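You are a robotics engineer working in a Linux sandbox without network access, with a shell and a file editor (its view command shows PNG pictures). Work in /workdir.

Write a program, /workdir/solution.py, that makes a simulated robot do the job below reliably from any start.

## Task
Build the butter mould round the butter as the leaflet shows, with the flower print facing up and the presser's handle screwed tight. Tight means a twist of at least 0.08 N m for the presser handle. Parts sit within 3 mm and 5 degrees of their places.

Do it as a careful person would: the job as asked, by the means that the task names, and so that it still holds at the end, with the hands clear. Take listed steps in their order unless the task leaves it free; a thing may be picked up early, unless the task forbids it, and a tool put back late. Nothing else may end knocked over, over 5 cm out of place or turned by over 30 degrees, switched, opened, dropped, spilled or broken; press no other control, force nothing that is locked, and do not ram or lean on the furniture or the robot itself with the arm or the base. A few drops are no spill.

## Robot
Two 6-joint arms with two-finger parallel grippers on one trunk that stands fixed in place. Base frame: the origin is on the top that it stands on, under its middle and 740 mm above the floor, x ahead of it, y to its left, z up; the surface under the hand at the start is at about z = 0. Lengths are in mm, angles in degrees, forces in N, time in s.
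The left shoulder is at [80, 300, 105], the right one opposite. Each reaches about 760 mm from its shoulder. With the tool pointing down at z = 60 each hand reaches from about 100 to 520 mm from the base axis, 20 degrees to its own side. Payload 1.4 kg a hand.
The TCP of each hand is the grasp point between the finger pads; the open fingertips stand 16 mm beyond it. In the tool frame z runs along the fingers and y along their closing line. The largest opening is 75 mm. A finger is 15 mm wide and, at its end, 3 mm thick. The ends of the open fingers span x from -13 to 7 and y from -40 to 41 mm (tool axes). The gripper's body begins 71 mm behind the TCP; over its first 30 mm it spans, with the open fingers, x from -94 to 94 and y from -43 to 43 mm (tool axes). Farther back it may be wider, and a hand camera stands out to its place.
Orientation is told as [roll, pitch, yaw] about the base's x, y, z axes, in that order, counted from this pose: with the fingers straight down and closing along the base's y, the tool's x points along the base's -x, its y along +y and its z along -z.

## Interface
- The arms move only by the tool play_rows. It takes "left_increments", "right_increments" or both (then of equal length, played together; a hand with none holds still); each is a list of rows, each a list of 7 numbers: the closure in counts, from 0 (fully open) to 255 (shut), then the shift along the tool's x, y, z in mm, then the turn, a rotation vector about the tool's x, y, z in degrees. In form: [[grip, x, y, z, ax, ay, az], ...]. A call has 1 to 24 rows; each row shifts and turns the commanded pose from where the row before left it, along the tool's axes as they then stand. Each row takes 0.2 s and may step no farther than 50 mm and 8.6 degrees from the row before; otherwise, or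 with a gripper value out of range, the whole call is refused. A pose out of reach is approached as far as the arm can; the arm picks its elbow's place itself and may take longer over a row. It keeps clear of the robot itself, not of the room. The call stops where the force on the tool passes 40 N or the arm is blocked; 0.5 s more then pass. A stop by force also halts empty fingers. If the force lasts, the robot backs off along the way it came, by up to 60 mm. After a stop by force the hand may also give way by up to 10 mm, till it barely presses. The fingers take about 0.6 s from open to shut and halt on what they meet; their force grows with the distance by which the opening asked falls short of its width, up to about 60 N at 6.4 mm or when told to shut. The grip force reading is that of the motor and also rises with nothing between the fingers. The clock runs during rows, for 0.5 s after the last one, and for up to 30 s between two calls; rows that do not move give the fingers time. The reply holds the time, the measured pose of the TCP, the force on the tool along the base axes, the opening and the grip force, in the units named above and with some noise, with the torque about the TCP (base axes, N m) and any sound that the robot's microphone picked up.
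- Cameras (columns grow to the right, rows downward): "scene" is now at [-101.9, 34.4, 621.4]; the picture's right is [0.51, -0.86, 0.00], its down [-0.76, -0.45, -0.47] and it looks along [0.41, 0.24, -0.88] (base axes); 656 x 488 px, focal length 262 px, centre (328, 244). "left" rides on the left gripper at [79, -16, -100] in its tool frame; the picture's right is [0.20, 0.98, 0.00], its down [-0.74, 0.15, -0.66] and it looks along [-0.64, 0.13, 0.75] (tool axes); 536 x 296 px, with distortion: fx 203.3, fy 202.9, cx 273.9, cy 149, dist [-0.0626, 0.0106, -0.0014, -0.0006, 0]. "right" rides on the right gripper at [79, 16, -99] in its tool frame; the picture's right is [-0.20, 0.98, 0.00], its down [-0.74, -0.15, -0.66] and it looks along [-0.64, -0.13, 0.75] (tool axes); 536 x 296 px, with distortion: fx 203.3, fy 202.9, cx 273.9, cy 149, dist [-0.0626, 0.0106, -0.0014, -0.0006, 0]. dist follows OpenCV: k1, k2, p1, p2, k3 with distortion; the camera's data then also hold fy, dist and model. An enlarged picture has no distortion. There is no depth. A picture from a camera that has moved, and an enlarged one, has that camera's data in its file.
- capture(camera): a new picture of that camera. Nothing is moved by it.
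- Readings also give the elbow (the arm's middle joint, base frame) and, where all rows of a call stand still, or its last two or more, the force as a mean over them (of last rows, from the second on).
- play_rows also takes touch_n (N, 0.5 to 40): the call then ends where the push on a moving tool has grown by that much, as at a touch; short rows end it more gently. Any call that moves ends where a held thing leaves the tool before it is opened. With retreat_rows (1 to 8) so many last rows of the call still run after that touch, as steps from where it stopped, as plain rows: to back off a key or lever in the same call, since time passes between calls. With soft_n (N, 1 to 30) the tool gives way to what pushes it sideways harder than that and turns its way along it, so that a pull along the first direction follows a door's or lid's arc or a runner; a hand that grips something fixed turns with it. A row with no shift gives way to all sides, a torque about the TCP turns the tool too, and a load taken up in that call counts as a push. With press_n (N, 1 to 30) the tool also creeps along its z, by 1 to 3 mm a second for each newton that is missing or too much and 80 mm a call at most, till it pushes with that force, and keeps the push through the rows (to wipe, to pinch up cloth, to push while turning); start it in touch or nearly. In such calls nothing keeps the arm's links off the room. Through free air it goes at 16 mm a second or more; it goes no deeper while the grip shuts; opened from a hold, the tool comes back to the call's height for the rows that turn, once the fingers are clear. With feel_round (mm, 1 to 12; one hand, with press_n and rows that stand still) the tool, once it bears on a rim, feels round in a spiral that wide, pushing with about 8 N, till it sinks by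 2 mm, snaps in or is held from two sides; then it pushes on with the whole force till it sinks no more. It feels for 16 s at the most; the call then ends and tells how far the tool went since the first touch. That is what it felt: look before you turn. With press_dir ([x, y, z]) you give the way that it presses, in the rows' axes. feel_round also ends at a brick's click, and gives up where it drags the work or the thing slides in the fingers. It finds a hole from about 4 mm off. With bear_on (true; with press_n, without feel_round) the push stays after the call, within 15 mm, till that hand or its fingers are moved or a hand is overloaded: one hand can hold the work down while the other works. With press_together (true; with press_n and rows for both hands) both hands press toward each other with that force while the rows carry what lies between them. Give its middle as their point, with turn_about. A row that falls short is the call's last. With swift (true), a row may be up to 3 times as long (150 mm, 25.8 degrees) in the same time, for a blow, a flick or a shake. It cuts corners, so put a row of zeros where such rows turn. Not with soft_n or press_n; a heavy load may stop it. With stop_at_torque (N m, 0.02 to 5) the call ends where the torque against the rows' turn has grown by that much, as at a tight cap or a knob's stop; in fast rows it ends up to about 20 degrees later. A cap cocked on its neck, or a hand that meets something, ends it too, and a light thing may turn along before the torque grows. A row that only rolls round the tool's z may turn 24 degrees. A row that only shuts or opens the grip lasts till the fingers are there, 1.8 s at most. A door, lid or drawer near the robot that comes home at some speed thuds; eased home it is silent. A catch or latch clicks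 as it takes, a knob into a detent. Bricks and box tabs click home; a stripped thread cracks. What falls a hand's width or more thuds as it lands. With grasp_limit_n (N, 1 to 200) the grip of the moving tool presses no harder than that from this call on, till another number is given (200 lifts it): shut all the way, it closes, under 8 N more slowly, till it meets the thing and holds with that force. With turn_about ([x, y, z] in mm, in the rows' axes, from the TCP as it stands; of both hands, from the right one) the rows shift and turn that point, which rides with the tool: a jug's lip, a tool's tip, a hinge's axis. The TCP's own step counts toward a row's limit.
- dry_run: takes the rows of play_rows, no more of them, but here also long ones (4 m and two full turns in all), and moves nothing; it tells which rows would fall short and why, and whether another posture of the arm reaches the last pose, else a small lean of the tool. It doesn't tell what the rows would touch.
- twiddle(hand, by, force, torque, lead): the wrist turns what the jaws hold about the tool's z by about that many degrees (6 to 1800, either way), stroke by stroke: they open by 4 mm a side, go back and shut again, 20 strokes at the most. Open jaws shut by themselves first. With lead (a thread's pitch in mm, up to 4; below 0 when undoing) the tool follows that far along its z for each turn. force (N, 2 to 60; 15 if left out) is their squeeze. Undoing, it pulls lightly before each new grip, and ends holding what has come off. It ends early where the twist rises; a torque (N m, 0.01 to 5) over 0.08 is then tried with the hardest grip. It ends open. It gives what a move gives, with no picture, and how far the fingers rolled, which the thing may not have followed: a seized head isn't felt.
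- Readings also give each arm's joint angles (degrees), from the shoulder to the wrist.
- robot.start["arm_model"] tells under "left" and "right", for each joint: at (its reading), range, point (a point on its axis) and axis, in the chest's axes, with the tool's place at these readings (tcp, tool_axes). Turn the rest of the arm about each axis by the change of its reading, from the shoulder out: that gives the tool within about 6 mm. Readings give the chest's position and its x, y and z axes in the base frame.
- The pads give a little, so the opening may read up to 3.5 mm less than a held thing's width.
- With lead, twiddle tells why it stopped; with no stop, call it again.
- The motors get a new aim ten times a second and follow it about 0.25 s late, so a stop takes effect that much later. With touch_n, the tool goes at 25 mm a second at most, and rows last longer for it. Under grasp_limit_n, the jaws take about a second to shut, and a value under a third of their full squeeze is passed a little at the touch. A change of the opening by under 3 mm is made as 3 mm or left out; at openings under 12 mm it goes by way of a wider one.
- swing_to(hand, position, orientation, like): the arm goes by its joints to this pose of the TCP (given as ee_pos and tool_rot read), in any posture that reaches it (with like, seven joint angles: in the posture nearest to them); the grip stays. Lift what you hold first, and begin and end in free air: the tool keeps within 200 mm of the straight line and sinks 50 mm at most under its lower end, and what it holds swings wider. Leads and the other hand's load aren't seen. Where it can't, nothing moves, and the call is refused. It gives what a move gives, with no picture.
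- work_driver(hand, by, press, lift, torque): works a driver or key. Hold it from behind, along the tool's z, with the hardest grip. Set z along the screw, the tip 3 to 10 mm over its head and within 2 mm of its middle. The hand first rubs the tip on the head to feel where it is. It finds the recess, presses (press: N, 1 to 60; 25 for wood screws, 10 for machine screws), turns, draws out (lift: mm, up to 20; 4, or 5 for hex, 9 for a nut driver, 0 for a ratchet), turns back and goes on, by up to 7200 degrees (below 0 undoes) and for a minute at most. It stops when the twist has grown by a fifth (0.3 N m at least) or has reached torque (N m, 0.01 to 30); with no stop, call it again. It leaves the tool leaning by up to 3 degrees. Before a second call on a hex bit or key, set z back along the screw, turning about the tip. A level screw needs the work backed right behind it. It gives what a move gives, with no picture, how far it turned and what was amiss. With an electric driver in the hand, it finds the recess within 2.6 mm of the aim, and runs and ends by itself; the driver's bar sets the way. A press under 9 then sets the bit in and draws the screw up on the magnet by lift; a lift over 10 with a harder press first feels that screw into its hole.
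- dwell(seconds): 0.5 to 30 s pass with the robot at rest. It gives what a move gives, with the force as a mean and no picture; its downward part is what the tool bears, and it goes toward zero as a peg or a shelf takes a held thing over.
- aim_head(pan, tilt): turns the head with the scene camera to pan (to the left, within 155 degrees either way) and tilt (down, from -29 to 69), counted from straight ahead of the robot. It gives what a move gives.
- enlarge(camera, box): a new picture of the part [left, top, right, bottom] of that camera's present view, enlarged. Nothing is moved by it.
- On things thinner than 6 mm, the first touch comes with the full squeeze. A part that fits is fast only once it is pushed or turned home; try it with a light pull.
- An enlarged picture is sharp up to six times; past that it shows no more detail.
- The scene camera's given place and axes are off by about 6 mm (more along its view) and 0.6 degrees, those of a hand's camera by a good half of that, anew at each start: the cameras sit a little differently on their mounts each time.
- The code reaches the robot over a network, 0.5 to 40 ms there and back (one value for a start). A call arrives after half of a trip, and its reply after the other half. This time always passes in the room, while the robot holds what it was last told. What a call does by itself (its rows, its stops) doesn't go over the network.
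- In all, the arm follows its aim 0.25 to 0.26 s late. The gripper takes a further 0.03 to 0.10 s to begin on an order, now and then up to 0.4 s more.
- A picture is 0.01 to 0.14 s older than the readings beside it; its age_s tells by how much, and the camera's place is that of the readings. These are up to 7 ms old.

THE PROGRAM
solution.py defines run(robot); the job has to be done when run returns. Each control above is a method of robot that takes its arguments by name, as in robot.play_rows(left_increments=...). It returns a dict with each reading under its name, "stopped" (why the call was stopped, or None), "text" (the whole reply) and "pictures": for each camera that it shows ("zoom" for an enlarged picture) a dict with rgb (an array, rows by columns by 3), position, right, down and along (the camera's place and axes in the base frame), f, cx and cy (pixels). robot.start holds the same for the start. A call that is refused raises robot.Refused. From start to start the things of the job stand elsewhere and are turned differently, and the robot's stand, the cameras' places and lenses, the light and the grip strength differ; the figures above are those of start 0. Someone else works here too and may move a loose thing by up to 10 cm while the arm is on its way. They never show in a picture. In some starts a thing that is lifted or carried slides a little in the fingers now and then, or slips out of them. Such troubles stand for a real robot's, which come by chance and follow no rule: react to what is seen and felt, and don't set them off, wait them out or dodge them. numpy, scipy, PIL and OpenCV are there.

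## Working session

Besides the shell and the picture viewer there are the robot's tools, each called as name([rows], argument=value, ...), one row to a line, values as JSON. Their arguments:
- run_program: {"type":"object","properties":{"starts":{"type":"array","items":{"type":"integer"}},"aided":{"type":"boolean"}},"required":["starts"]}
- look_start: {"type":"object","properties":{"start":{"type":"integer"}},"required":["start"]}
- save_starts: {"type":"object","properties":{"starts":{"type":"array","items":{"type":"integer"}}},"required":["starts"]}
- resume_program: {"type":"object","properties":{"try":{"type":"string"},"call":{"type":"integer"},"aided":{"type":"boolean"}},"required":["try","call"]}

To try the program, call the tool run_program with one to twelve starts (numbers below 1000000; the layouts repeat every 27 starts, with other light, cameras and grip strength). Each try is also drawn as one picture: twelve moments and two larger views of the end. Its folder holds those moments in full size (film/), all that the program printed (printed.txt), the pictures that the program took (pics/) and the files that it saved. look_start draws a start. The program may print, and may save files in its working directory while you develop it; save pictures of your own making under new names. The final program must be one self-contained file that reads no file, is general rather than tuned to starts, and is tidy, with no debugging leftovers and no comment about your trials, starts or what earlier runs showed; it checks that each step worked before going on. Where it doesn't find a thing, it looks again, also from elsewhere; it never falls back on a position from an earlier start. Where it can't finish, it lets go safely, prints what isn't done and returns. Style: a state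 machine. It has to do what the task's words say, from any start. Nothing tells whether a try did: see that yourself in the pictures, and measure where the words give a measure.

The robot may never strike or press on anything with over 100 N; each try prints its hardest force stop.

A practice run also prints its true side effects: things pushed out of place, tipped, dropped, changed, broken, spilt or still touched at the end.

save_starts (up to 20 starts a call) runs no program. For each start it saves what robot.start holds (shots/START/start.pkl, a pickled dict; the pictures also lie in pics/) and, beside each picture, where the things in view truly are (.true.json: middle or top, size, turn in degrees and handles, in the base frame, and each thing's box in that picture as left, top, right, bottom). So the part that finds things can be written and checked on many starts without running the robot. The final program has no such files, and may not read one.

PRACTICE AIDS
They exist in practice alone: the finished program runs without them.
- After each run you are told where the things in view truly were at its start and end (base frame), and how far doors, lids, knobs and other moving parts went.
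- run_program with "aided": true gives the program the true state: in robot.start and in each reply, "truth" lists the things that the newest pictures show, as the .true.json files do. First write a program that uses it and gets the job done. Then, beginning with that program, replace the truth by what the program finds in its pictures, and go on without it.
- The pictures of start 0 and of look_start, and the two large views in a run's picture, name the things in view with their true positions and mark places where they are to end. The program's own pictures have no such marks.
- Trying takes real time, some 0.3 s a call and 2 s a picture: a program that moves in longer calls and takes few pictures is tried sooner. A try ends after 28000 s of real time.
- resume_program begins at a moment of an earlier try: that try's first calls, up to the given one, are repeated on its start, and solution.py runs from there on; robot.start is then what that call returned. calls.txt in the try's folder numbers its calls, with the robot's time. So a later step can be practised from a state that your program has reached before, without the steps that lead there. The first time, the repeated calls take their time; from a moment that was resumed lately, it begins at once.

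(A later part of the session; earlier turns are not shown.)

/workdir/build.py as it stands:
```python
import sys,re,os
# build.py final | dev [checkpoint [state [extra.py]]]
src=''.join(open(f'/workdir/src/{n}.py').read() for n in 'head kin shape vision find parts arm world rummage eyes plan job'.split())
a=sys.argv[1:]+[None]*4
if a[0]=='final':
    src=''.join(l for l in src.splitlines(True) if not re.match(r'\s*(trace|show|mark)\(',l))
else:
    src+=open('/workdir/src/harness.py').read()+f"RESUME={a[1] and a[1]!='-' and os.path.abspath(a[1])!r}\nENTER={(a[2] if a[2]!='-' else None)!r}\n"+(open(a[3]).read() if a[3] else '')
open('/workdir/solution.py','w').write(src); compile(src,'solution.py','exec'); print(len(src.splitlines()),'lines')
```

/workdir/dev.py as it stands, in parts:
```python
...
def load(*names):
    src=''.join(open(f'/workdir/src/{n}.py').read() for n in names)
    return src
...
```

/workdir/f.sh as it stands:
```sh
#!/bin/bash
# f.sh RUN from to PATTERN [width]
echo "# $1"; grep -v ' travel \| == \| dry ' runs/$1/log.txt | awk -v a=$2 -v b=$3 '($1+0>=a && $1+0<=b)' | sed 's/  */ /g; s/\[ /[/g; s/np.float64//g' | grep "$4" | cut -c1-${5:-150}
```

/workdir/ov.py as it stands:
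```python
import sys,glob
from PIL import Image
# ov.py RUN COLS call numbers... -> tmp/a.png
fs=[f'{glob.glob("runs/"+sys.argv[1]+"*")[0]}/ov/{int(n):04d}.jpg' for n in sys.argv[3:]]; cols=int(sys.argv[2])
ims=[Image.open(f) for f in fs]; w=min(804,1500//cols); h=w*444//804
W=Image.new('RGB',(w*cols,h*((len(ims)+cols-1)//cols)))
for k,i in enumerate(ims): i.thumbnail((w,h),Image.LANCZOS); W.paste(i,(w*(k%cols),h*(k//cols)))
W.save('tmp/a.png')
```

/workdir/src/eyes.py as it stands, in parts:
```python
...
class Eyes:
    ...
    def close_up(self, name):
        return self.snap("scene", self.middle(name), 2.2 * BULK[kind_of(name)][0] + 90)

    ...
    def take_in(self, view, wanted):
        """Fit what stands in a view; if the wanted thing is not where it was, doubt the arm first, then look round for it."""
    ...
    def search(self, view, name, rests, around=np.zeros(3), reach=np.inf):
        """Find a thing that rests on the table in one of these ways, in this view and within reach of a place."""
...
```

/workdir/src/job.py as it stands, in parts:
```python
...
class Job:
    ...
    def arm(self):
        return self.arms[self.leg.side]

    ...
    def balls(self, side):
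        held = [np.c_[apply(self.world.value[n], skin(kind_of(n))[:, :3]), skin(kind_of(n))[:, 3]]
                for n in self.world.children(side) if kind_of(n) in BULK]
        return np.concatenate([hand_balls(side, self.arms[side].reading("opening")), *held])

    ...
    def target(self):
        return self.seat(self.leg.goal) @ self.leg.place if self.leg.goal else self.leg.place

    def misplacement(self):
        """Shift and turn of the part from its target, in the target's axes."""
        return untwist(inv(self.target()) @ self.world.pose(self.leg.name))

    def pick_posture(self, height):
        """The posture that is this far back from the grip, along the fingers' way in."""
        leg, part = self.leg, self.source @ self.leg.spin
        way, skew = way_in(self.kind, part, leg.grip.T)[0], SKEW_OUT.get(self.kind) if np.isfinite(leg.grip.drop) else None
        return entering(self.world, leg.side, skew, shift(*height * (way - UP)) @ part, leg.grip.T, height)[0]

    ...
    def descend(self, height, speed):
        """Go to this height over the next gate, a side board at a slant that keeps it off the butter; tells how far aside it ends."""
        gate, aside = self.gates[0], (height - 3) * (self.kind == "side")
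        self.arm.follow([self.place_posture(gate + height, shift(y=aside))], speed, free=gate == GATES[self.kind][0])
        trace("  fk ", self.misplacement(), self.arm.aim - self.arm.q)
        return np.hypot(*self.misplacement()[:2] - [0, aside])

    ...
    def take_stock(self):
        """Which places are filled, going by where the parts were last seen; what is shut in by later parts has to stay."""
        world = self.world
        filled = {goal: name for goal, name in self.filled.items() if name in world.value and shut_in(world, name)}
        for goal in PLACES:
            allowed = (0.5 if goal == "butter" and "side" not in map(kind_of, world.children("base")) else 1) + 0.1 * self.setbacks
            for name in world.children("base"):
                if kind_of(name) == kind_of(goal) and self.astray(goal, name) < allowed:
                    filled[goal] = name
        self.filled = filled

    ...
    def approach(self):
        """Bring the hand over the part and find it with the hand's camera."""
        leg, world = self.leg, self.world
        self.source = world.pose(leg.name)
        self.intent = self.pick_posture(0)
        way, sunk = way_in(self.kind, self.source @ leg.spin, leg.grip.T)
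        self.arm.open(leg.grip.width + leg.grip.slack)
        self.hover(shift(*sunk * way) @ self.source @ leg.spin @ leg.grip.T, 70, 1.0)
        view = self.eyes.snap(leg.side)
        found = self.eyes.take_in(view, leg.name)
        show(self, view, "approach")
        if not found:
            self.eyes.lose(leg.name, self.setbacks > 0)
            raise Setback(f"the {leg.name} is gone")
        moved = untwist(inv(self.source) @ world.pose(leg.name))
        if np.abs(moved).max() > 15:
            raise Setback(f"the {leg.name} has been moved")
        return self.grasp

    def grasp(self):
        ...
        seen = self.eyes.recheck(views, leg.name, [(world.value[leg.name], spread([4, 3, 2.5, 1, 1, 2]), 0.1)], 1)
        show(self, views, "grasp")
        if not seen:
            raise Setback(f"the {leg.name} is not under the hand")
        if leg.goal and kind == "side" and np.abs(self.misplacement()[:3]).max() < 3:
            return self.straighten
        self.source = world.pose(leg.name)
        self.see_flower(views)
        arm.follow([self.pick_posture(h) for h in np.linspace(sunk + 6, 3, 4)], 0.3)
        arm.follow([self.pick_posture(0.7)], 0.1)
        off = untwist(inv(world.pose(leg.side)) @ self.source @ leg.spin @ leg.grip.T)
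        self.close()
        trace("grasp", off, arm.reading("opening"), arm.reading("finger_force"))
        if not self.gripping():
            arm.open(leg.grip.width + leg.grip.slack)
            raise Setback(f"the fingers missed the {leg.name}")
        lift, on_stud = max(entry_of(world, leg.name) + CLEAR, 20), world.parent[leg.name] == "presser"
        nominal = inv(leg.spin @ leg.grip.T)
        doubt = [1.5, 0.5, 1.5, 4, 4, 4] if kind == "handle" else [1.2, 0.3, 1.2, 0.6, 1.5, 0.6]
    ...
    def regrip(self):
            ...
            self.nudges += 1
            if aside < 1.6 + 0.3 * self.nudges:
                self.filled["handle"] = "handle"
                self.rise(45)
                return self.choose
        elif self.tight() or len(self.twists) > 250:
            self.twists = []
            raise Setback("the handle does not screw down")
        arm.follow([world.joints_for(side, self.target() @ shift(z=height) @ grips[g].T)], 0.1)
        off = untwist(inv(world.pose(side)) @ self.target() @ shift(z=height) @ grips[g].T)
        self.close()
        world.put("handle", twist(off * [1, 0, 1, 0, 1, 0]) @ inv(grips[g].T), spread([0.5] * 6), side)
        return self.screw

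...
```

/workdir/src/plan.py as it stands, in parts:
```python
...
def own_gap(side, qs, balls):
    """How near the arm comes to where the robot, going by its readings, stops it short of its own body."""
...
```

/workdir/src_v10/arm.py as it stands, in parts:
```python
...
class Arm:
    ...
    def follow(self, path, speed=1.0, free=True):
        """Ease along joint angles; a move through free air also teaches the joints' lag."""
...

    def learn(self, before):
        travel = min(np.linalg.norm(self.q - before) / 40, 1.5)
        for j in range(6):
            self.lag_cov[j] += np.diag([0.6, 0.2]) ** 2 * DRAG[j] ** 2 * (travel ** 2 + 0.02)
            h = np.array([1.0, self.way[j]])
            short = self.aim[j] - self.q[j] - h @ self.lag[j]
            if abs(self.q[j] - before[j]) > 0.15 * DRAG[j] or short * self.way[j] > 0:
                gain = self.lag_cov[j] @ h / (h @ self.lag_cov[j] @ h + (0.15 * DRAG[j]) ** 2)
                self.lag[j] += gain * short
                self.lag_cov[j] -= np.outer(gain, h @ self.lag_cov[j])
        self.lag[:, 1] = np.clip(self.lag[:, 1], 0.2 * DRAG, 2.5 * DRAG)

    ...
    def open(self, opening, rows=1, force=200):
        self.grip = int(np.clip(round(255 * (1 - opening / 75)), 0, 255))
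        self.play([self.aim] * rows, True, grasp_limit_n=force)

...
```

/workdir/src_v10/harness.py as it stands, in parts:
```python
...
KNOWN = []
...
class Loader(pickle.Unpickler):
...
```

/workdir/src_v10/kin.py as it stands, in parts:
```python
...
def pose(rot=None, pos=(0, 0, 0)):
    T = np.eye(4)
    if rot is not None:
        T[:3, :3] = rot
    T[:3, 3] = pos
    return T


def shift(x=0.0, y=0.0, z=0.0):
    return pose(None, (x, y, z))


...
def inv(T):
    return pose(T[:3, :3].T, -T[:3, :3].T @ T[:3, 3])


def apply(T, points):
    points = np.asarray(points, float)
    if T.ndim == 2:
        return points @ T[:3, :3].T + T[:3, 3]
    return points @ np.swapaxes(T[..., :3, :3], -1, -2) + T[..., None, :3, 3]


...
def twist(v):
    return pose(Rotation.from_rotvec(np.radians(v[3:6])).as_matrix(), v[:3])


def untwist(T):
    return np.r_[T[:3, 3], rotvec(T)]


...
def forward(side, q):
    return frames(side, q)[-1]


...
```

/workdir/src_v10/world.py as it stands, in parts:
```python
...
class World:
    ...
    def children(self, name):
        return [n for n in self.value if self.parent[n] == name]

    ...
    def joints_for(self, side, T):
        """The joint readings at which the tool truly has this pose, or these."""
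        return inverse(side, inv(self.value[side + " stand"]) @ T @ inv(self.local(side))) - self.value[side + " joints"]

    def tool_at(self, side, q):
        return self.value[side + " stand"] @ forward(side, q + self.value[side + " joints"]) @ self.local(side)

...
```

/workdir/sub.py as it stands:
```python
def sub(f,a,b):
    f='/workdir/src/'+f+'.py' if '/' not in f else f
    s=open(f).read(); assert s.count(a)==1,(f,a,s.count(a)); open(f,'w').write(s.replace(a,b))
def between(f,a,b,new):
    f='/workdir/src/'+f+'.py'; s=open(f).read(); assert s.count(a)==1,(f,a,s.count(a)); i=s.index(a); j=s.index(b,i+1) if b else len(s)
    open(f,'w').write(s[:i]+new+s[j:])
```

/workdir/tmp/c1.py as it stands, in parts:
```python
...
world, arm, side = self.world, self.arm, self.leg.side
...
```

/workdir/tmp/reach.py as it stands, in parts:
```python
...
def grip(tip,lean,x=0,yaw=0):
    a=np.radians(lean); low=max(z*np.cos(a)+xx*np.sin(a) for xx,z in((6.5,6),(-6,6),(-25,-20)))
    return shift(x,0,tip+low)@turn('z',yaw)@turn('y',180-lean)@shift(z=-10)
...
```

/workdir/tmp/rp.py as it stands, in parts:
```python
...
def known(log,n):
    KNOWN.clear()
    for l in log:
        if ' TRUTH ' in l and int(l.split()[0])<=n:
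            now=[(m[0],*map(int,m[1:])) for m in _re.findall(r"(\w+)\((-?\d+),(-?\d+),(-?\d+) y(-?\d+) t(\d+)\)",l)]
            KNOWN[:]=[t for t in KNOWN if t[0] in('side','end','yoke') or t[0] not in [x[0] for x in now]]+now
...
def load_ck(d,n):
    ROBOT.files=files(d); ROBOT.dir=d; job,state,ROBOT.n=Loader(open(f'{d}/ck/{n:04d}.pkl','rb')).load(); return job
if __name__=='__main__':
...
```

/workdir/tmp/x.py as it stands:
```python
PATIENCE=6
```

```bash
cd /workdir; for s in 217 223; do ./f.sh 049_start$s 0 900 "flower\|LIE\|LEG\|SETBACK\|adopt\|Error" 160; done
```

```text
# 049_start217
 24 30 LEG plate right None lean -15.00 [23.59 0. 19.51] 7.39 [165. -540. 0.] 50
 27 45 LEG plate right None lean -15.00 [23.59 0. 19.51] 7.24 [165. -540. 0.] 50
 33 53 flower 1525 0.45
 33 53 flower 1153 0.42
 33 53 SETBACK the plate lies flower down
 57 80 adopt plate 0.88 [50. 47. 47. 50.]
 57 80 flower 1525 0.46
 57 80 LEG plate right None lean 155.00 [4.23 0. -7.24] 17.57 [165. -540. 12.] 50.00
 88 114 LEG plate right None lean 165.00 [44.59 0. -7.21] 6.80 [387. -185.2 54. ] 50.00
 120 154 LEG plate left plate lean -15.00 [44.59 0. 19.51] 2.23 [311.89 72.15 27.94] 50
 125 172 LEG plate left plate lean -15.00 [44.59 0. 19.51] 1.93 [312. 72.1 27.92] 50
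 128 178 SETBACK the plate is gone
 153 211 adopt plate 0.58 [32. 27. 27. 32.]
 153 211 flower 1525 0.48
 153 211 LEG plate left plate lean -20.00 [45.42 0. 19.59] 2.43 [311.3 72.45 27.91] 50
 160 236 SETBACK the plate is gone
 185 269 adopt plate 0.60 [27. 32. 32. 27.]
 185 269 flower 1525 0.47
 185 269 LEG plate left plate lean -10.00 [43.74 0. 19.3 ] 3.73 [311.34 72.44 27.9 ] 50
 190 290 LEG plate left plate lean -10.00 [43.74 0. 19.3 ] 3.72 [311.33 72.46 27.88] 50
 193 296 SETBACK the plate is gone
 218 331 adopt plate 0.59 [27. 32. 32. 27.]
 218 331 flower 1525 0.47
 218 331 LEG plate left plate lean -30.00 [5. 0. 19.36] 4.03 [311.21 72.39 27.87] 50
 271 400 LIE OVER
 271 400 flower 1525 0.90
 271 400 flower 1525 0.90
 271 400 SETBACK the plate lies flower down
 295 432 adopt plate 0.81 [75. 66. 66. 75.]
 295 432 flower 1525 0.92
 295 432 LEG plate left None lean 165.00 [44.59 0. -7.21] 8.95 [258. -309.8 54. ] 50.00
 326 477 LEG plate right plate lean 45.00 [-7.07 0. 18.41] 3.52 [311.02 72.53 27.76] 50
 383 555 flower 1292 0.54
# 049_start223
 24 28 LEG plate right plate lean -5.00 [42.87 0. 18.96] 2.16 [353.66 -158.34 27.98] 50
 27 42 LEG plate right plate lean 0.00 [42. 0. 18.5] 1.72 [354.6 -159.7 27.98] 50
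 33 48 flower 1409 0.45
 33 48 flower 672 0.43
 33 48 SETBACK the plate lies flower down
 57 74 adopt plate 0.90 [64. 59. 59. 64. 58. 63. 63. 58. 53. 58. 58. 53.]
 57 74 flower 1492 0.47
 57 74 LEG plate right None lean 160.00 [33.42 0. -7.29] 10.53 [255. -534. 54.] 50.00
 88 110 SETBACK the plate is not where it was put
 111 133 adopt plate 0.82 [59. 53. 53. 59. 58. 52. 52. 58.]
 111 133 flower 1525 0.42
 111 133 LEG plate right None lean -180.00 [55.14 -10.41 6. ] 5.65 [216. -495. 54.] 12.00
 141 169 LEG plate right plate lean 35.00 [-5.74 0. 19.33] 1.16 [354.25 -159.85 27.92] 50
 183 214 LIE OVER
 183 214 flower 1473 0.91
 183 214 flower 1525 0.92
 183 214 SETBACK the plate lies flower down
 209 246 adopt plate 0.79 [85. 76. 76. 85. 30. 29. 30. 30. 26. 35. 35. 27.]
 209 246 flower 1525 0.92
 209 246 LEG plate right None lean -160.00 [-33.42 0. -7.46] 11.52 [204. -495. 54.] 50.00
 240 288 LEG plate right None lean -180.00 [-55.14 -10.41 6. ] 6.40 [252. -590.2 54. ] 12.00
 270 319 LEG plate right plate lean 45.00 [-7.07 0. 18.41] 1.76 [354.42 -160.06 27.79] 50
 319 367 flower 1100 0.46
```

```bash
cd /workdir; python3 ov.py 049_start217 3 128 160 193 225 226 227 2>&1 | tail -2; ./f.sh 049_start217 126 128 "." 140; ./f.sh 049_start217 218 383 "base(\|==\|STOP" 140 | cut -c1-150 | tr '\n' ';' | cut -c1-1500
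```

```text
    fp = builtins.open(filename, "rb")
FileNotFoundError: [Errno 2] No such file or directory: 'runs/049_start217/ov/0226.jpg'
# 049_start217
 128 178 note l plate 0.00 0.00 0 0.00 [0. 0. 0. 0. 0. 0.] False
 128 178 note l plate 0.00 0.00 0 0.00 [0. 0. 0. 0. 0. 0.] False
 128 178 SETBACK the plate is gone
# 049_start217; 304 451 TRUTH base(311,74,18 y-98 t0) plate(312,74,34 y82 t180);
```

```bash
cd /workdir; ls runs/049_start217/ov | tr '\n' ' '; python3 ov.py 049_start217 3 128 160 193 ; grep -n "" runs/049_start217/log.txt | awk -F: '{print $2}' | awk '$1>=295 && $1<=307' | grep -v "note" | cut -c1-170 | tail -22
```

```text
0030.jpg 0032.jpg 0033.jpg 0057.jpg 0060.jpg 0062.jpg 0063.jpg 0070.jpg 0072.jpg 0073.jpg 0074.jpg 0082.jpg 0083.jpg 0084.jpg 0086.jpg 0087.jpg 0088.jpg 0091.jpg 0093.jpg 0094.jpg 0102.jpg 0104.jpg 0105.jpg 0106.jpg 0114.jpg 0115.jpg 0116.jpg 0118.jpg 0119.jpg 0120.jpg 0128.jpg 0153.jpg 0160.jpg 0185.jpg 0193.jpg 0218.jpg 0225.jpg 0227.jpg 0228.jpg 0235.jpg 0237.jpg 0238.jpg 0239.jpg 0241.jpg 0242.jpg 0243.jpg 0247.jpg 0248.jpg 0249.jpg 0253.jpg 0254.jpg 0255.jpg 0257.jpg 0258.jpg 0259.jpg 0265.jpg 0266.jpg 0267.jpg 0269.jpg 0270.jpg 0271.jpg 0295.jpg 0298.jpg 0300.jpg 0301.jpg 0308.jpg 0310.jpg 0311.jpg 0312.jpg 0320.jpg 0321.jpg 0322.jpg 0324.jpg 0325.jpg 0326.jpg 0333.jpg 0335.jpg 0336.jpg 0343.jpg 0345.jpg 0346.jpg 0347.jpg 0349.jpg 0350.jpg 0351.jpg 0355.jpg 0356.jpg 0357.jpg 0361.jpg 0362.jpg 0363.jpg 0365.jpg 0366.jpg 0367.jpg 0369.jpg 0370.jpg 0371.jpg 0377.jpg 0378.jpg 0379.jpg 0381.jpg 0382.jpg 0383.jpg  295   432 adopt plate 0.81 [75. 66. 66. 75.]
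 295   432 flower 1525 0.92
 295   432 == choose plate
 295   432 LEG plate left None lean 165.00 [44.59  0.   -7.21] 8.95 [ 258.  -309.8   54. ] 50.00
 295   432 == approach plate
 296   440 travel left [ -19.04    2.62  105.74   68.83  -15.99 -101.21] 1
 298   445 == grasp plate
 298   445 travel left [ -19.34    4.9   116.86   55.46  -15.78 -101.87] 2
 301   447  no mishap plate [0.91] [-0.1  -0.04 -0.09  0.12  0.03 -0.  ]
 304   451  TRUTH base(311,74,18 y-98 t0) plate(312,74,34 y82 t180)
 304   451 grasp [-3.93  8.94  5.66 -1.17 -0.24 -0.29] 48.60 59.80
 305   452  TRUTH plate(307,77,46 y82 t180)
 305   452 == carry plate
 305   452 travel left [-51.23  43.87  67.74  14.46 -64.56  32.75] 5
 306   458  TRUTH plate(300,-72,145 y0 t128)
 307   463  TRUTH plate(296,-244,86 y-39 t90)
```

View /workdir/tmp/a.png

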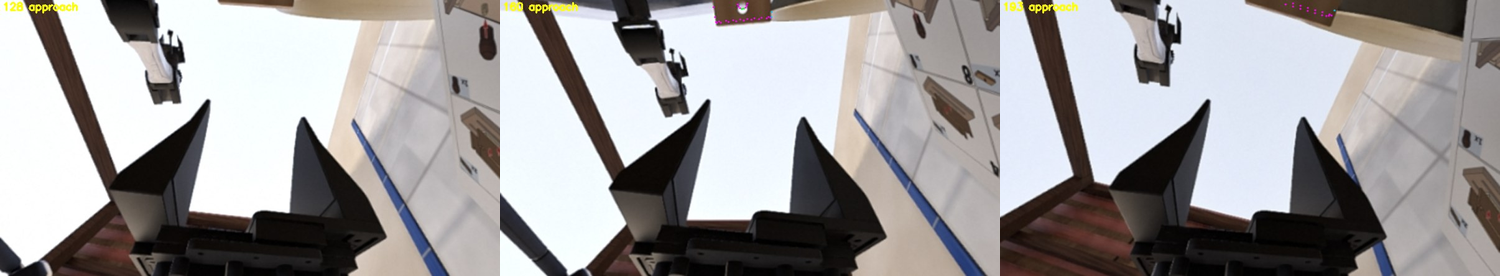

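```bash
cd /workdir; cat > tmp/c20.py <<'E'
exec(open('/workdir/tmp/rp.py').read().split("if __name__")[0])
job=load_ck('runs/049_start217',298); w=job.world; leg=job.leg
job.source=w.pose(leg.name)
print(job.source.round(2), job.arm.lag.T, job.arm.adrift)
for h in (20,10,3,.7):
    q=job.pick_posture(h); print(h,q,untwist(inv(w.tool_at('left',q))@job.source@leg.spin@leg.grip.T), own_gap('left',q[None],job.balls('left')))
job=load_ck('runs/049_start217',305); print(job.arm.lag.T, job.arm.q, job.arm.aim, job.arm.adrift)
E
python3 tmp/c20.py; grep -h "^ *[0-9]* *[0-9]* grasp \[" runs/04[0125]_*/log.txt | python3 -c "
import sys,re,numpy as np
A=np.array([[float(x) for x in re.search(r'\[(.*)\]',l).group(1).split()] for l in sys.stdin]); n=np.linalg.norm(A[:,:3],axis=1); print(len(n),np.percentile(n,[50,90,99]),np.sort(n)[-10:])"; python3 ov.py 049_start217 3 298 300 301
```

```text
[[  0.14   0.99   0.   312.1 ]
 [  0.99  -0.14  -0.01  73.03]
 [ -0.01   0.    -1.    40.05]
 [  0.     0.     0.     1.  ]] [[ 0.02 -0.74 -0.49  0.08 -0.09 -0.45]
 [ 0.22  0.7   1.25  0.35  0.42  0.14]] False
20 [ -19.34    5.07  117.24   54.92  -15.78 -101.88] [-5.28  0.   19.29  0.   -0.   -0.  ] [155.79]
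10 [ -19.36    5.83  118.81   52.58  -15.78 -101.89] [-2.64  0.    9.64 -0.   -0.   -0.  ] [156.45]
3 [ -19.37    6.42  119.86   50.94  -15.78 -101.9 ] [-0.79  0.    2.89  0.   -0.   -0.  ] [157.04]
0.7 [ -19.37    6.62  120.2    50.4   -15.78 -101.91] [-0.18  0.    0.68 -0.   -0.   -0.  ] [157.25]
[[ 0.03 -0.54 -0.01  0.24 -0.15 -0.25]
 [ 0.21  0.58  0.49  0.44  0.38  0.17]] [ -19.53    4.86  117.74   54.92  -15.94 -102.05] [ -19.71    3.74  116.96   55.62  -15.64 -102.46] False
571 [1.26901537 2.83015901 7.58797455] [ 5.50028181  5.53831202  6.28198217  7.49782635  7.79832033  8.04614193
  8.18120407  9.77696272 13.54792235 17.40208321]
```

View /workdir/tmp/a.png

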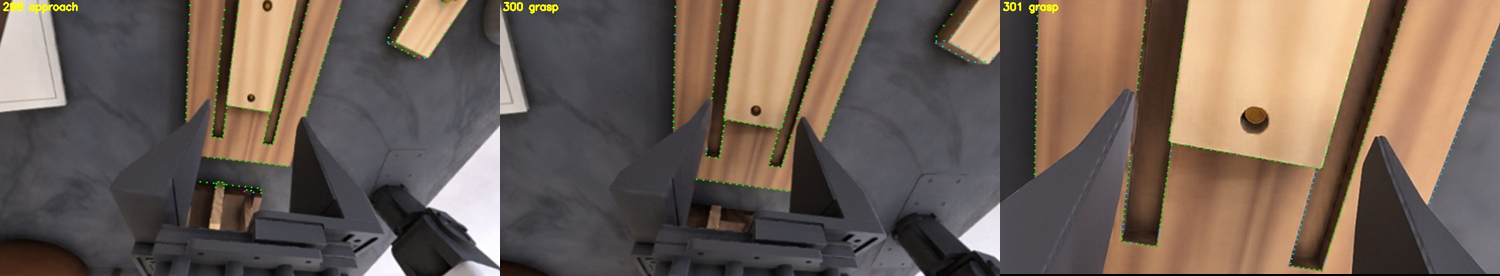

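```bash
cd /workdir; cat > tmp/c21.py <<'E'
import glob,re,sys,numpy as np
for f in sorted(glob.glob(f'runs/{sys.argv[1]}_*/log.txt')):
    leg=''
    for l in open(f):
        if ' LEG ' in l: leg=' '.join(l.split()[3:11])
        if re.match(r' *\d+ +\d+ grasp \[',l):
            a=np.array([float(x) for x in re.search(r'\[(.*)\]',l).group(1).split()])
            if np.linalg.norm(a[:3])>float(sys.argv[2]): print(f[5:-8],l.split()[0],a[:3],leg[:50])
E
python3 tmp/c21.py '04[0125]' 4
```

```text
040_start54 470 [7.63 0.2  6.11] side 2 right None lean -75.00 [ 95.25
040_start69 36 [-2.36 -4.03 -0.28] plate right plate lean 15.00 [-2.59 0. 19.64]
040_start69 273 [-3.06  2.39 -2.88] end 1 right end B lean 45.00 [-7.07
040_start77 430 [-4.1   1.75 -6.86] yoke 1 left yoke B lean 35.00 [-5.74
041_start137 76 [-2.79  2.59 -3.96] butter left butter lean 30.00 [-5. 0. 33.11]
041_start137 429 [2.8  4.83 2.88] presser right presser lean 25.00 [-4.23 0. 24.75]
041_start140 265 [-3.83 -2.59 -2.95] end 1 right end B lean 35.00 [-5.74
041_start140 479 [1.94 0.72 4.84] handle right None lean 85.00 [-5.98 0. 35.52]
041_start142 415 [ 2.87 -3.36  3.08] yoke 2 left yoke A lean 45.00 [-7.07
041_start144 395 [-3.36 -3.36  0.61] yoke 2 right yoke A lean 35.00 [-5.74
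041_start144 536 [ 0.74 15.4   8.07] handle left None lean 45.00 [-4.24 0. 39.24]
041_start148 578 [-3.46 -0.42 -2.58] presser right presser lean 40.00 [-6.43 0. 23.93]
041_start149 309 [0.52 0.02 4.05] yoke 1 right yoke B lean 20.00 [-3.42
042_start162 155 [-1.2  -5.01 -1.55] butter left butter lean 5.00 [-0.87 0. 32.51]
042_start162 522 [ 1.43 -3.9  -1.46] yoke 1 left yoke B lean -20.00 [
042_start164 597 [ 6.43 10.38  5.87] presser right presser lean 25.00 [-4.23 0. 24.75]
042_start171 545 [-0.78  7.06  3.78] handle left None lean 45.00 [-4.24 0. 39.24]
042_start183 289 [-6.28 -2.23 -4.05] end 1 right end A lean 55.00 [-8.19
045_start189 589 [ 0.81 -4.19 -3.47] yoke 1 left yoke B lean -25.00 [
045_start189 844 [-4.02  0.91  1.94] handle left handle lean 10.00 [-1.04 0. 40.91]
045_start191 76 [-3.76  0.88 -3.97] butter left butter lean 30.00 [-5. 0. 33.11]
045_start192 230 [4.14 4.47 4.37] end 1 left end A lean 30.00 [-5.
045_start200 117 [-4.23 -2.14  0.56] butter right butter lean 15.00 [-2.59 0. 33.14]
045_start212 466 [ 2.6   1.23 -3.39] yoke 2 left yoke A lean -15.00 [
```

```bash
cd /workdir; python3 - <<'E'
from sub import *
sub('arm','''    def learn(self, before):
''','''    def settle(self, q, within):
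        """Creep to these joint angles, and again if the soft joints leave the tool farther off than so many mm."""
        for _ in range(3):
            self.follow([q], 0.1)
            if np.linalg.norm((forward(self.side, q) - forward(self.side, self.q))[:3, 3]) < within:
                break

    def learn(self, before):
''')
sub('job','''        arm.follow([self.pick_posture(h) for h in np.linspace(sunk + 6, 3, 4)], 0.3)
        arm.follow([self.pick_posture(0.7)], 0.1)
''','''        arm.settle(self.pick_posture(sunk + 8), 3)
        arm.follow([self.pick_posture(h) for h in np.linspace(sunk + 3, 3, 4)], 0.3)
        arm.settle(self.pick_posture(0.7), 2)
''')
sub('job','''        arm.follow([world.joints_for(side, self.target() @ shift(z=height) @ grips[g].T)], 0.1)
''','''        arm.settle(world.joints_for(side, self.target() @ shift(z=height) @ grips[g].T), 1.5)
''')
sub('job','''        found = self.eyes.take_in(view, leg.name)
''','''        found = self.eyes.take_in(view, leg.name) or self.eyes.take_in(self.eyes.close_up(leg.name), leg.name)
''')
E
cat tmp/bt.py | head -30; python3 tmp/bt.py butter 045 | cut -c1-330
```

```text
# history of a part's true offset in the base's axes: bt.py KIND RUN
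import sys,re,glob,numpy as np
kind=sys.argv[1]
for d in sorted(glob.glob(f'/workdir/runs/{sys.argv[2]}*')):
    base=None; out=[]; st=''; last=None
    for l in open(d+'/log.txt'):
        w=l.split()
        if len(w)>3 and w[2]=='==': st=w[3][:4]+(':'+w[4][:2] if len(w)>4 else '')
        if ' TRUTH ' in l:
            for m in re.findall(r"(\w+)\((-?\d+),(-?\d+),(-?\d+) y(-?\d+) t(\d+)\)",l):
                v=list(map(int,m[1:]))
                if m[0]=='base': base=v
                if m[0]==kind and base and abs(v[2]-{'butter':64,'presser':103}[kind])<2:
                    a=np.radians(base[3]); dx,dy=v[0]-base[0],v[1]-base[1]; o=np.array([dx*np.cos(a)+dy*np.sin(a),-dx*np.sin(a)+dy*np.cos(a)])
                    if np.hypot(*o)<15 and (last is None or np.hypot(*(o-last))>1.2): out.append('%s %s(%.1f,%.1f)'%(w[0],st,*o)); last=o
    print(d.split('start')[-1],*out[:8])
173 129 line:bu(-0.3,-1.0) 139 line:bu(-0.7,1.2) 140 line:bu(1.5,1.6) 151 rele:bu(-3.2,-0.1) 204 rele:bu(0.0,0.0)
189 172 line:bu(-0.8,-1.1) 512 stra:si(0.0,0.0) 814 reco:ha(3.0,0.5)
191 91 line:bu(-1.3,-0.5) 102 rele:bu(-2.2,-2.3) 155 line:bu(0.9,-0.4) 161 rele:bu(1.4,-1.8) 721 scre:ha(0.9,-0.4)
192 89 line:bu(0.0,0.0)
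193 111 rele:bu(0.8,-1.2)
197 104 rele:bu(1.0,-0.1)
200 141 rele:bu(-1.0,0.3)
204 98 line:bu(0.0,0.0) 100 line:bu(-0.8,1.8) 104 line:bu(-1.3,0.5)
209 121 rele:bu(0.0,0.0)
211 106 rele:bu(-1.8,-0.8)
212 110 rele:bu(-2.8,-1.0) 158 line:bu(-0.9,-0.3)
214 127 line:bu(2.2,-0.3) 223 push:si(1.0,0.3)
```

```bash
cd /workdir; python3 - <<'E'
from sub import *
sub('job','''world.children("base")) else 1) + 0.1 * self.setbacks''','''world.children("base")) else 1) * (1 + self.setbacks / 10)''')
E
cat > tmp/c22.py <<'E'
exec(open('/workdir/tmp/rp.py').read().split("if __name__")[0])
E=[]
for d in sorted(glob.glob(f'runs/{sys.argv[1]}_*')):
    log=open(d+'/log.txt').read().splitlines()
    for l in log:
        if 'CHECK butter' in l:
            n=int(l.split()[0])
            try: job,state,_=Loader(open(f'{d}/ck/{n:04d}.pkl','rb')).load()
            except Exception as e: continue
            w=job.world
            if w.parent.get('butter')!='base' or 'butter' not in w.value: continue
            known(log,n+8); b=[t for t in KNOWN if t[0]=='base'][-1]; t=[t for t in KNOWN if t[0]=='butter'][-1]
            true=np.subtract(t[1:3],b[1:3]); est=(w.pose('butter')@shift(z=24)-w.pose('base')@shift(z=61))[:2,3]
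            u=np.subtract(b[1:3],(-100,0)); u=u/np.linalg.norm(u); R=np.array([u,[-u[1],u[0]]])
            print(d[5:],n,'true',R@true,'est',R@est); E.append(R@(est-true))
print(np.mean(E,0),np.std(E,0))
E
python3 tmp/c22.py 045
```

```text
045_start173 163 true [-2.22 -2.25] est [-1.79 -2.91]
045_start173 216 true [0. 0.] est [ 0.19 -0.22]
045_start189 196 true [-0.57 -0.82] est [-0.33 -0.94]
045_start191 114 true [1.38 2.84] est [1.25 2.36]
045_start191 173 true [-1.85  1.25] est [-1.52  1.06]
045_start192 107 true [-1.   -0.09] est [-0.67 -0.2 ]
045_start193 123 true [-0.86 -1.12] est [-0.6  -1.16]
045_start197 116 true [-0.96  0.28] est [-0.59  0.04]
045_start200 153 true [-0.89 -0.45] est [-0.57 -0.57]
045_start204 128 true [-1.18  0.78] est [-1.18  0.54]
045_start209 133 true [0. 0.] est [ 0.24 -0.01]
045_start211 118 true [-2.    0.09] est [-1.16  0.24]
045_start212 122 true [-2.81  1.05] est [-2.16  0.7 ]
045_start212 174 true [-1.29 -0.58] est [-0.73 -0.54]
045_start214 143 true [-1.38  0.32] est [-0.72 -0.35]
[ 0.35 -0.22] [0.24 0.23]
```

```bash
cd /workdir; cat > tmp/c23.py <<'E'
exec(open('/workdir/tmp/rp.py').read().split("if __name__")[0])
E=[]
for d in sorted(glob.glob(f'runs/{sys.argv[1]}_*')):
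    log=open(d+'/log.txt').read().splitlines(); n0=None
    for l in log:
        if '== line_up butter' in l: n0=int(l.split()[0])
        if ' watch [' in l: mis=np.array(_re.search(r'\[(.*?)\]',l).group(1).split(),float); nw=int(l.split()[0])
        if 'CHECK butter' in l and n0:
            n=int(l.split()[0])
            try: job,state,_=Loader(open(f'{d}/ck/{n0:04d}.pkl','rb')).load()
            except Exception as e: continue
            w=job.world; n0=None
            def tr(n):
                known(log,n); b=[t for t in KNOWN if t[0]=='base'][-1]; t=[t for t in KNOWN if t[0]=='butter'][-1]; return np.subtract(t[1:3],b[1:3]),t[3],t[5]
            u=w.pose(job.leg.side)[:2,0]; u=u/np.linalg.norm(u); R=np.array([u,[-u[1],u[0]]])
            est=(job.target()[:3,:3]@(apply(twist(mis),[0,0,24])-[0,0,24]))[:2]
            a,z,t=tr(nw); b=tr(n+8)[0]; lean=np.degrees(np.arctan2(-job.leg.grip.T[2,0],-job.leg.grip.T[2,2]))
            print(d[5:],job.leg.side[0],int(lean),'est',(R@est).round(1),mis[2:5].round(1),'held',(R@a).round(1),z,t,'after',(R@b).round(1)); E.append(np.r_[R@est,R@(a-est),R@(b-a)])
print(np.mean(E,0),np.std(E,0))
E
python3 tmp/c23.py '04[25]'
```

```text
042_start162 l 5 est [ 0.6 -0.6] [ 1.1 -0.  -0.3] held [1.  0.2] 66 0 after [1.  0.2]
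042_start164 l 29 est [0.3 0.3] [ 1.2  0.  -0.1] held [1.3 0.5] 66 1 after [ 0.9 -0.4]
042_start171 r -4 est [ 0.2 -0.4] [1.5 0.4 0.1] held [0. 0.] 66 1 after [0. 0.]
042_start174 l 15 est [-0.8  0.5] [ 3.   0.  -0.2] held [0.9 1.1] 68 0 after [0.9 1.1]
042_start175 r 15 est [0.4 0.6] [ 0.4  0.3 -0.3] held [2.  0.2] 66 0 after [1.9 1.2]
042_start179 l -4 est [ 0.4 -0.6] [2.4 0.2 0.3] held [0.9 0.4] 66 0 after [0. 0.]
042_start180 r 5 est [-0.1  0.3] [ 2.4 -0.1 -0.1] held [-0.1 -1. ] 66 0 after [ 0.9 -1.1]
042_start181 r 20 est [ 0.3 -0.3] [1.6 0.  0. ] held [0. 0.] 66 0 after [0. 0.]
042_start183 r -15 est [-0.2 -0.2] [ 2.3 -0.2 -0.1] held [0. 0.] 68 1 after [1.  1.8]
042_start184 r -10 est [0.2 0. ] [ 3.4 -0.1  0.3] held [-5.  -1.1] 71 1 after [-5.  -1.1]
042_start184 l 15 est [-0.4  0.1] [ 0.4  0.1 -0.2] held [0.5 1.3] 65 1 after [0.5 1.3]
042_start186 r 9 est [-0.7 -0.5] [ 0.5 -0.  -0.1] held [-0.3 -0.9] 66 2 after [-1.3 -0.6]
045_start173 r 9 est [ 0.7 -0.3] [ 1.7 -0.  -0.2] held [ 0.7 -1.2] 66 0 after [3.2 0.1]
045_start173 r 25 est [-0.4  0.6] [ 2.2 -0.   0. ] held [0. 0.] 66 0 after [0. 0.]
045_start189 l 5 est [0.3 0.5] [ 2.3  0.1 -0. ] held [1.  0.2] 67 0 after [-0.2  1. ]
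045_start191 l 29 est [-0.5 -0.6] [ 1.  -0.1 -0.1] held [-0.4 -0.9] 65 0 after [-2.1 -2.3]
045_start191 l 9 est [ 0.9 -0.2] [ 0.8 -0.   0. ] held [ 0.5 -1.3] 65 1 after [ 1.4 -1.7]
045_start192 l 20 est [-0.7  0.4] [ 0.7  0.1 -0.3] held [1.  0.2] 66 1 after [1.  0.2]
045_start193 r 15 est [0.8 0.1] [ 2.3 -0.  -0.1] held [ 0.8 -1.2] 66 0 after [ 0.8 -1.2]
045_start197 l 15 est [0.  0.3] [4.6 0.  0. ] held [ 2.  -0.2] 70 0 after [ 1.  -0.1]
045_start200 r 15 est [0.2 0.8] [ 1.5 -0.   0.1] held [ 1.  -0.3] 67 1 after [ 1.  -0.3]
045_start204 r -4 est [-0.9 -0.3] [1.1 0.2 0.2] held [-0.9 -0.4] 67 2 after [-1.3  0.5]
045_start209 r 9 est [-0.2 -0.2] [ 1.3 -0.   0.4] held [0. 0.] 66 1 after [0. 0.]
045_start211 r -10 est [0.4 0.3] [3.3 0.2 0.6] held [-1.8 -0.8] 72 1 after [-1.8 -0.8]
045_start212 l 15 est [-0.5 -0.1] [ 2.9 -0.2  0.2] held [0.6 1.3] 68 1 after [2.8 1. ]
045_start212 l 29 est [-0.1  0.2] [ 0.9 -0.1 -0. ] held [0.9 0.3] 65 1 after [0.6 1.3]
045_start214 r 0 est [ 0.8 -0.2] [0.6 0.1 0. ] held [ 2.2 -0.3] 65 1 after [ 1.3 -0.7]
[ 0.04  0.02  0.29 -0.17 -0.01  0.12] [0.51 0.39 1.37 0.75 0.91 0.65]
```

```bash
cd /workdir; python3 - <<'E'
from sub import *
sub('job','''tells how far aside it ends."""''','''tells how far off it ends."""''')
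sub('job','''        return np.hypot(*self.misplacement()[:2] - [0, aside])''','''        return np.linalg.norm((self.misplacement()[:3] - [0, aside, gate + height]) * [1, 1, 0.3])''')
E
python3 build.py dev - - tmp/x.py; rm -rf runs/040_*/pics runs/041_*/pics runs/043* runs/044*
```

```text
2592 lines
```

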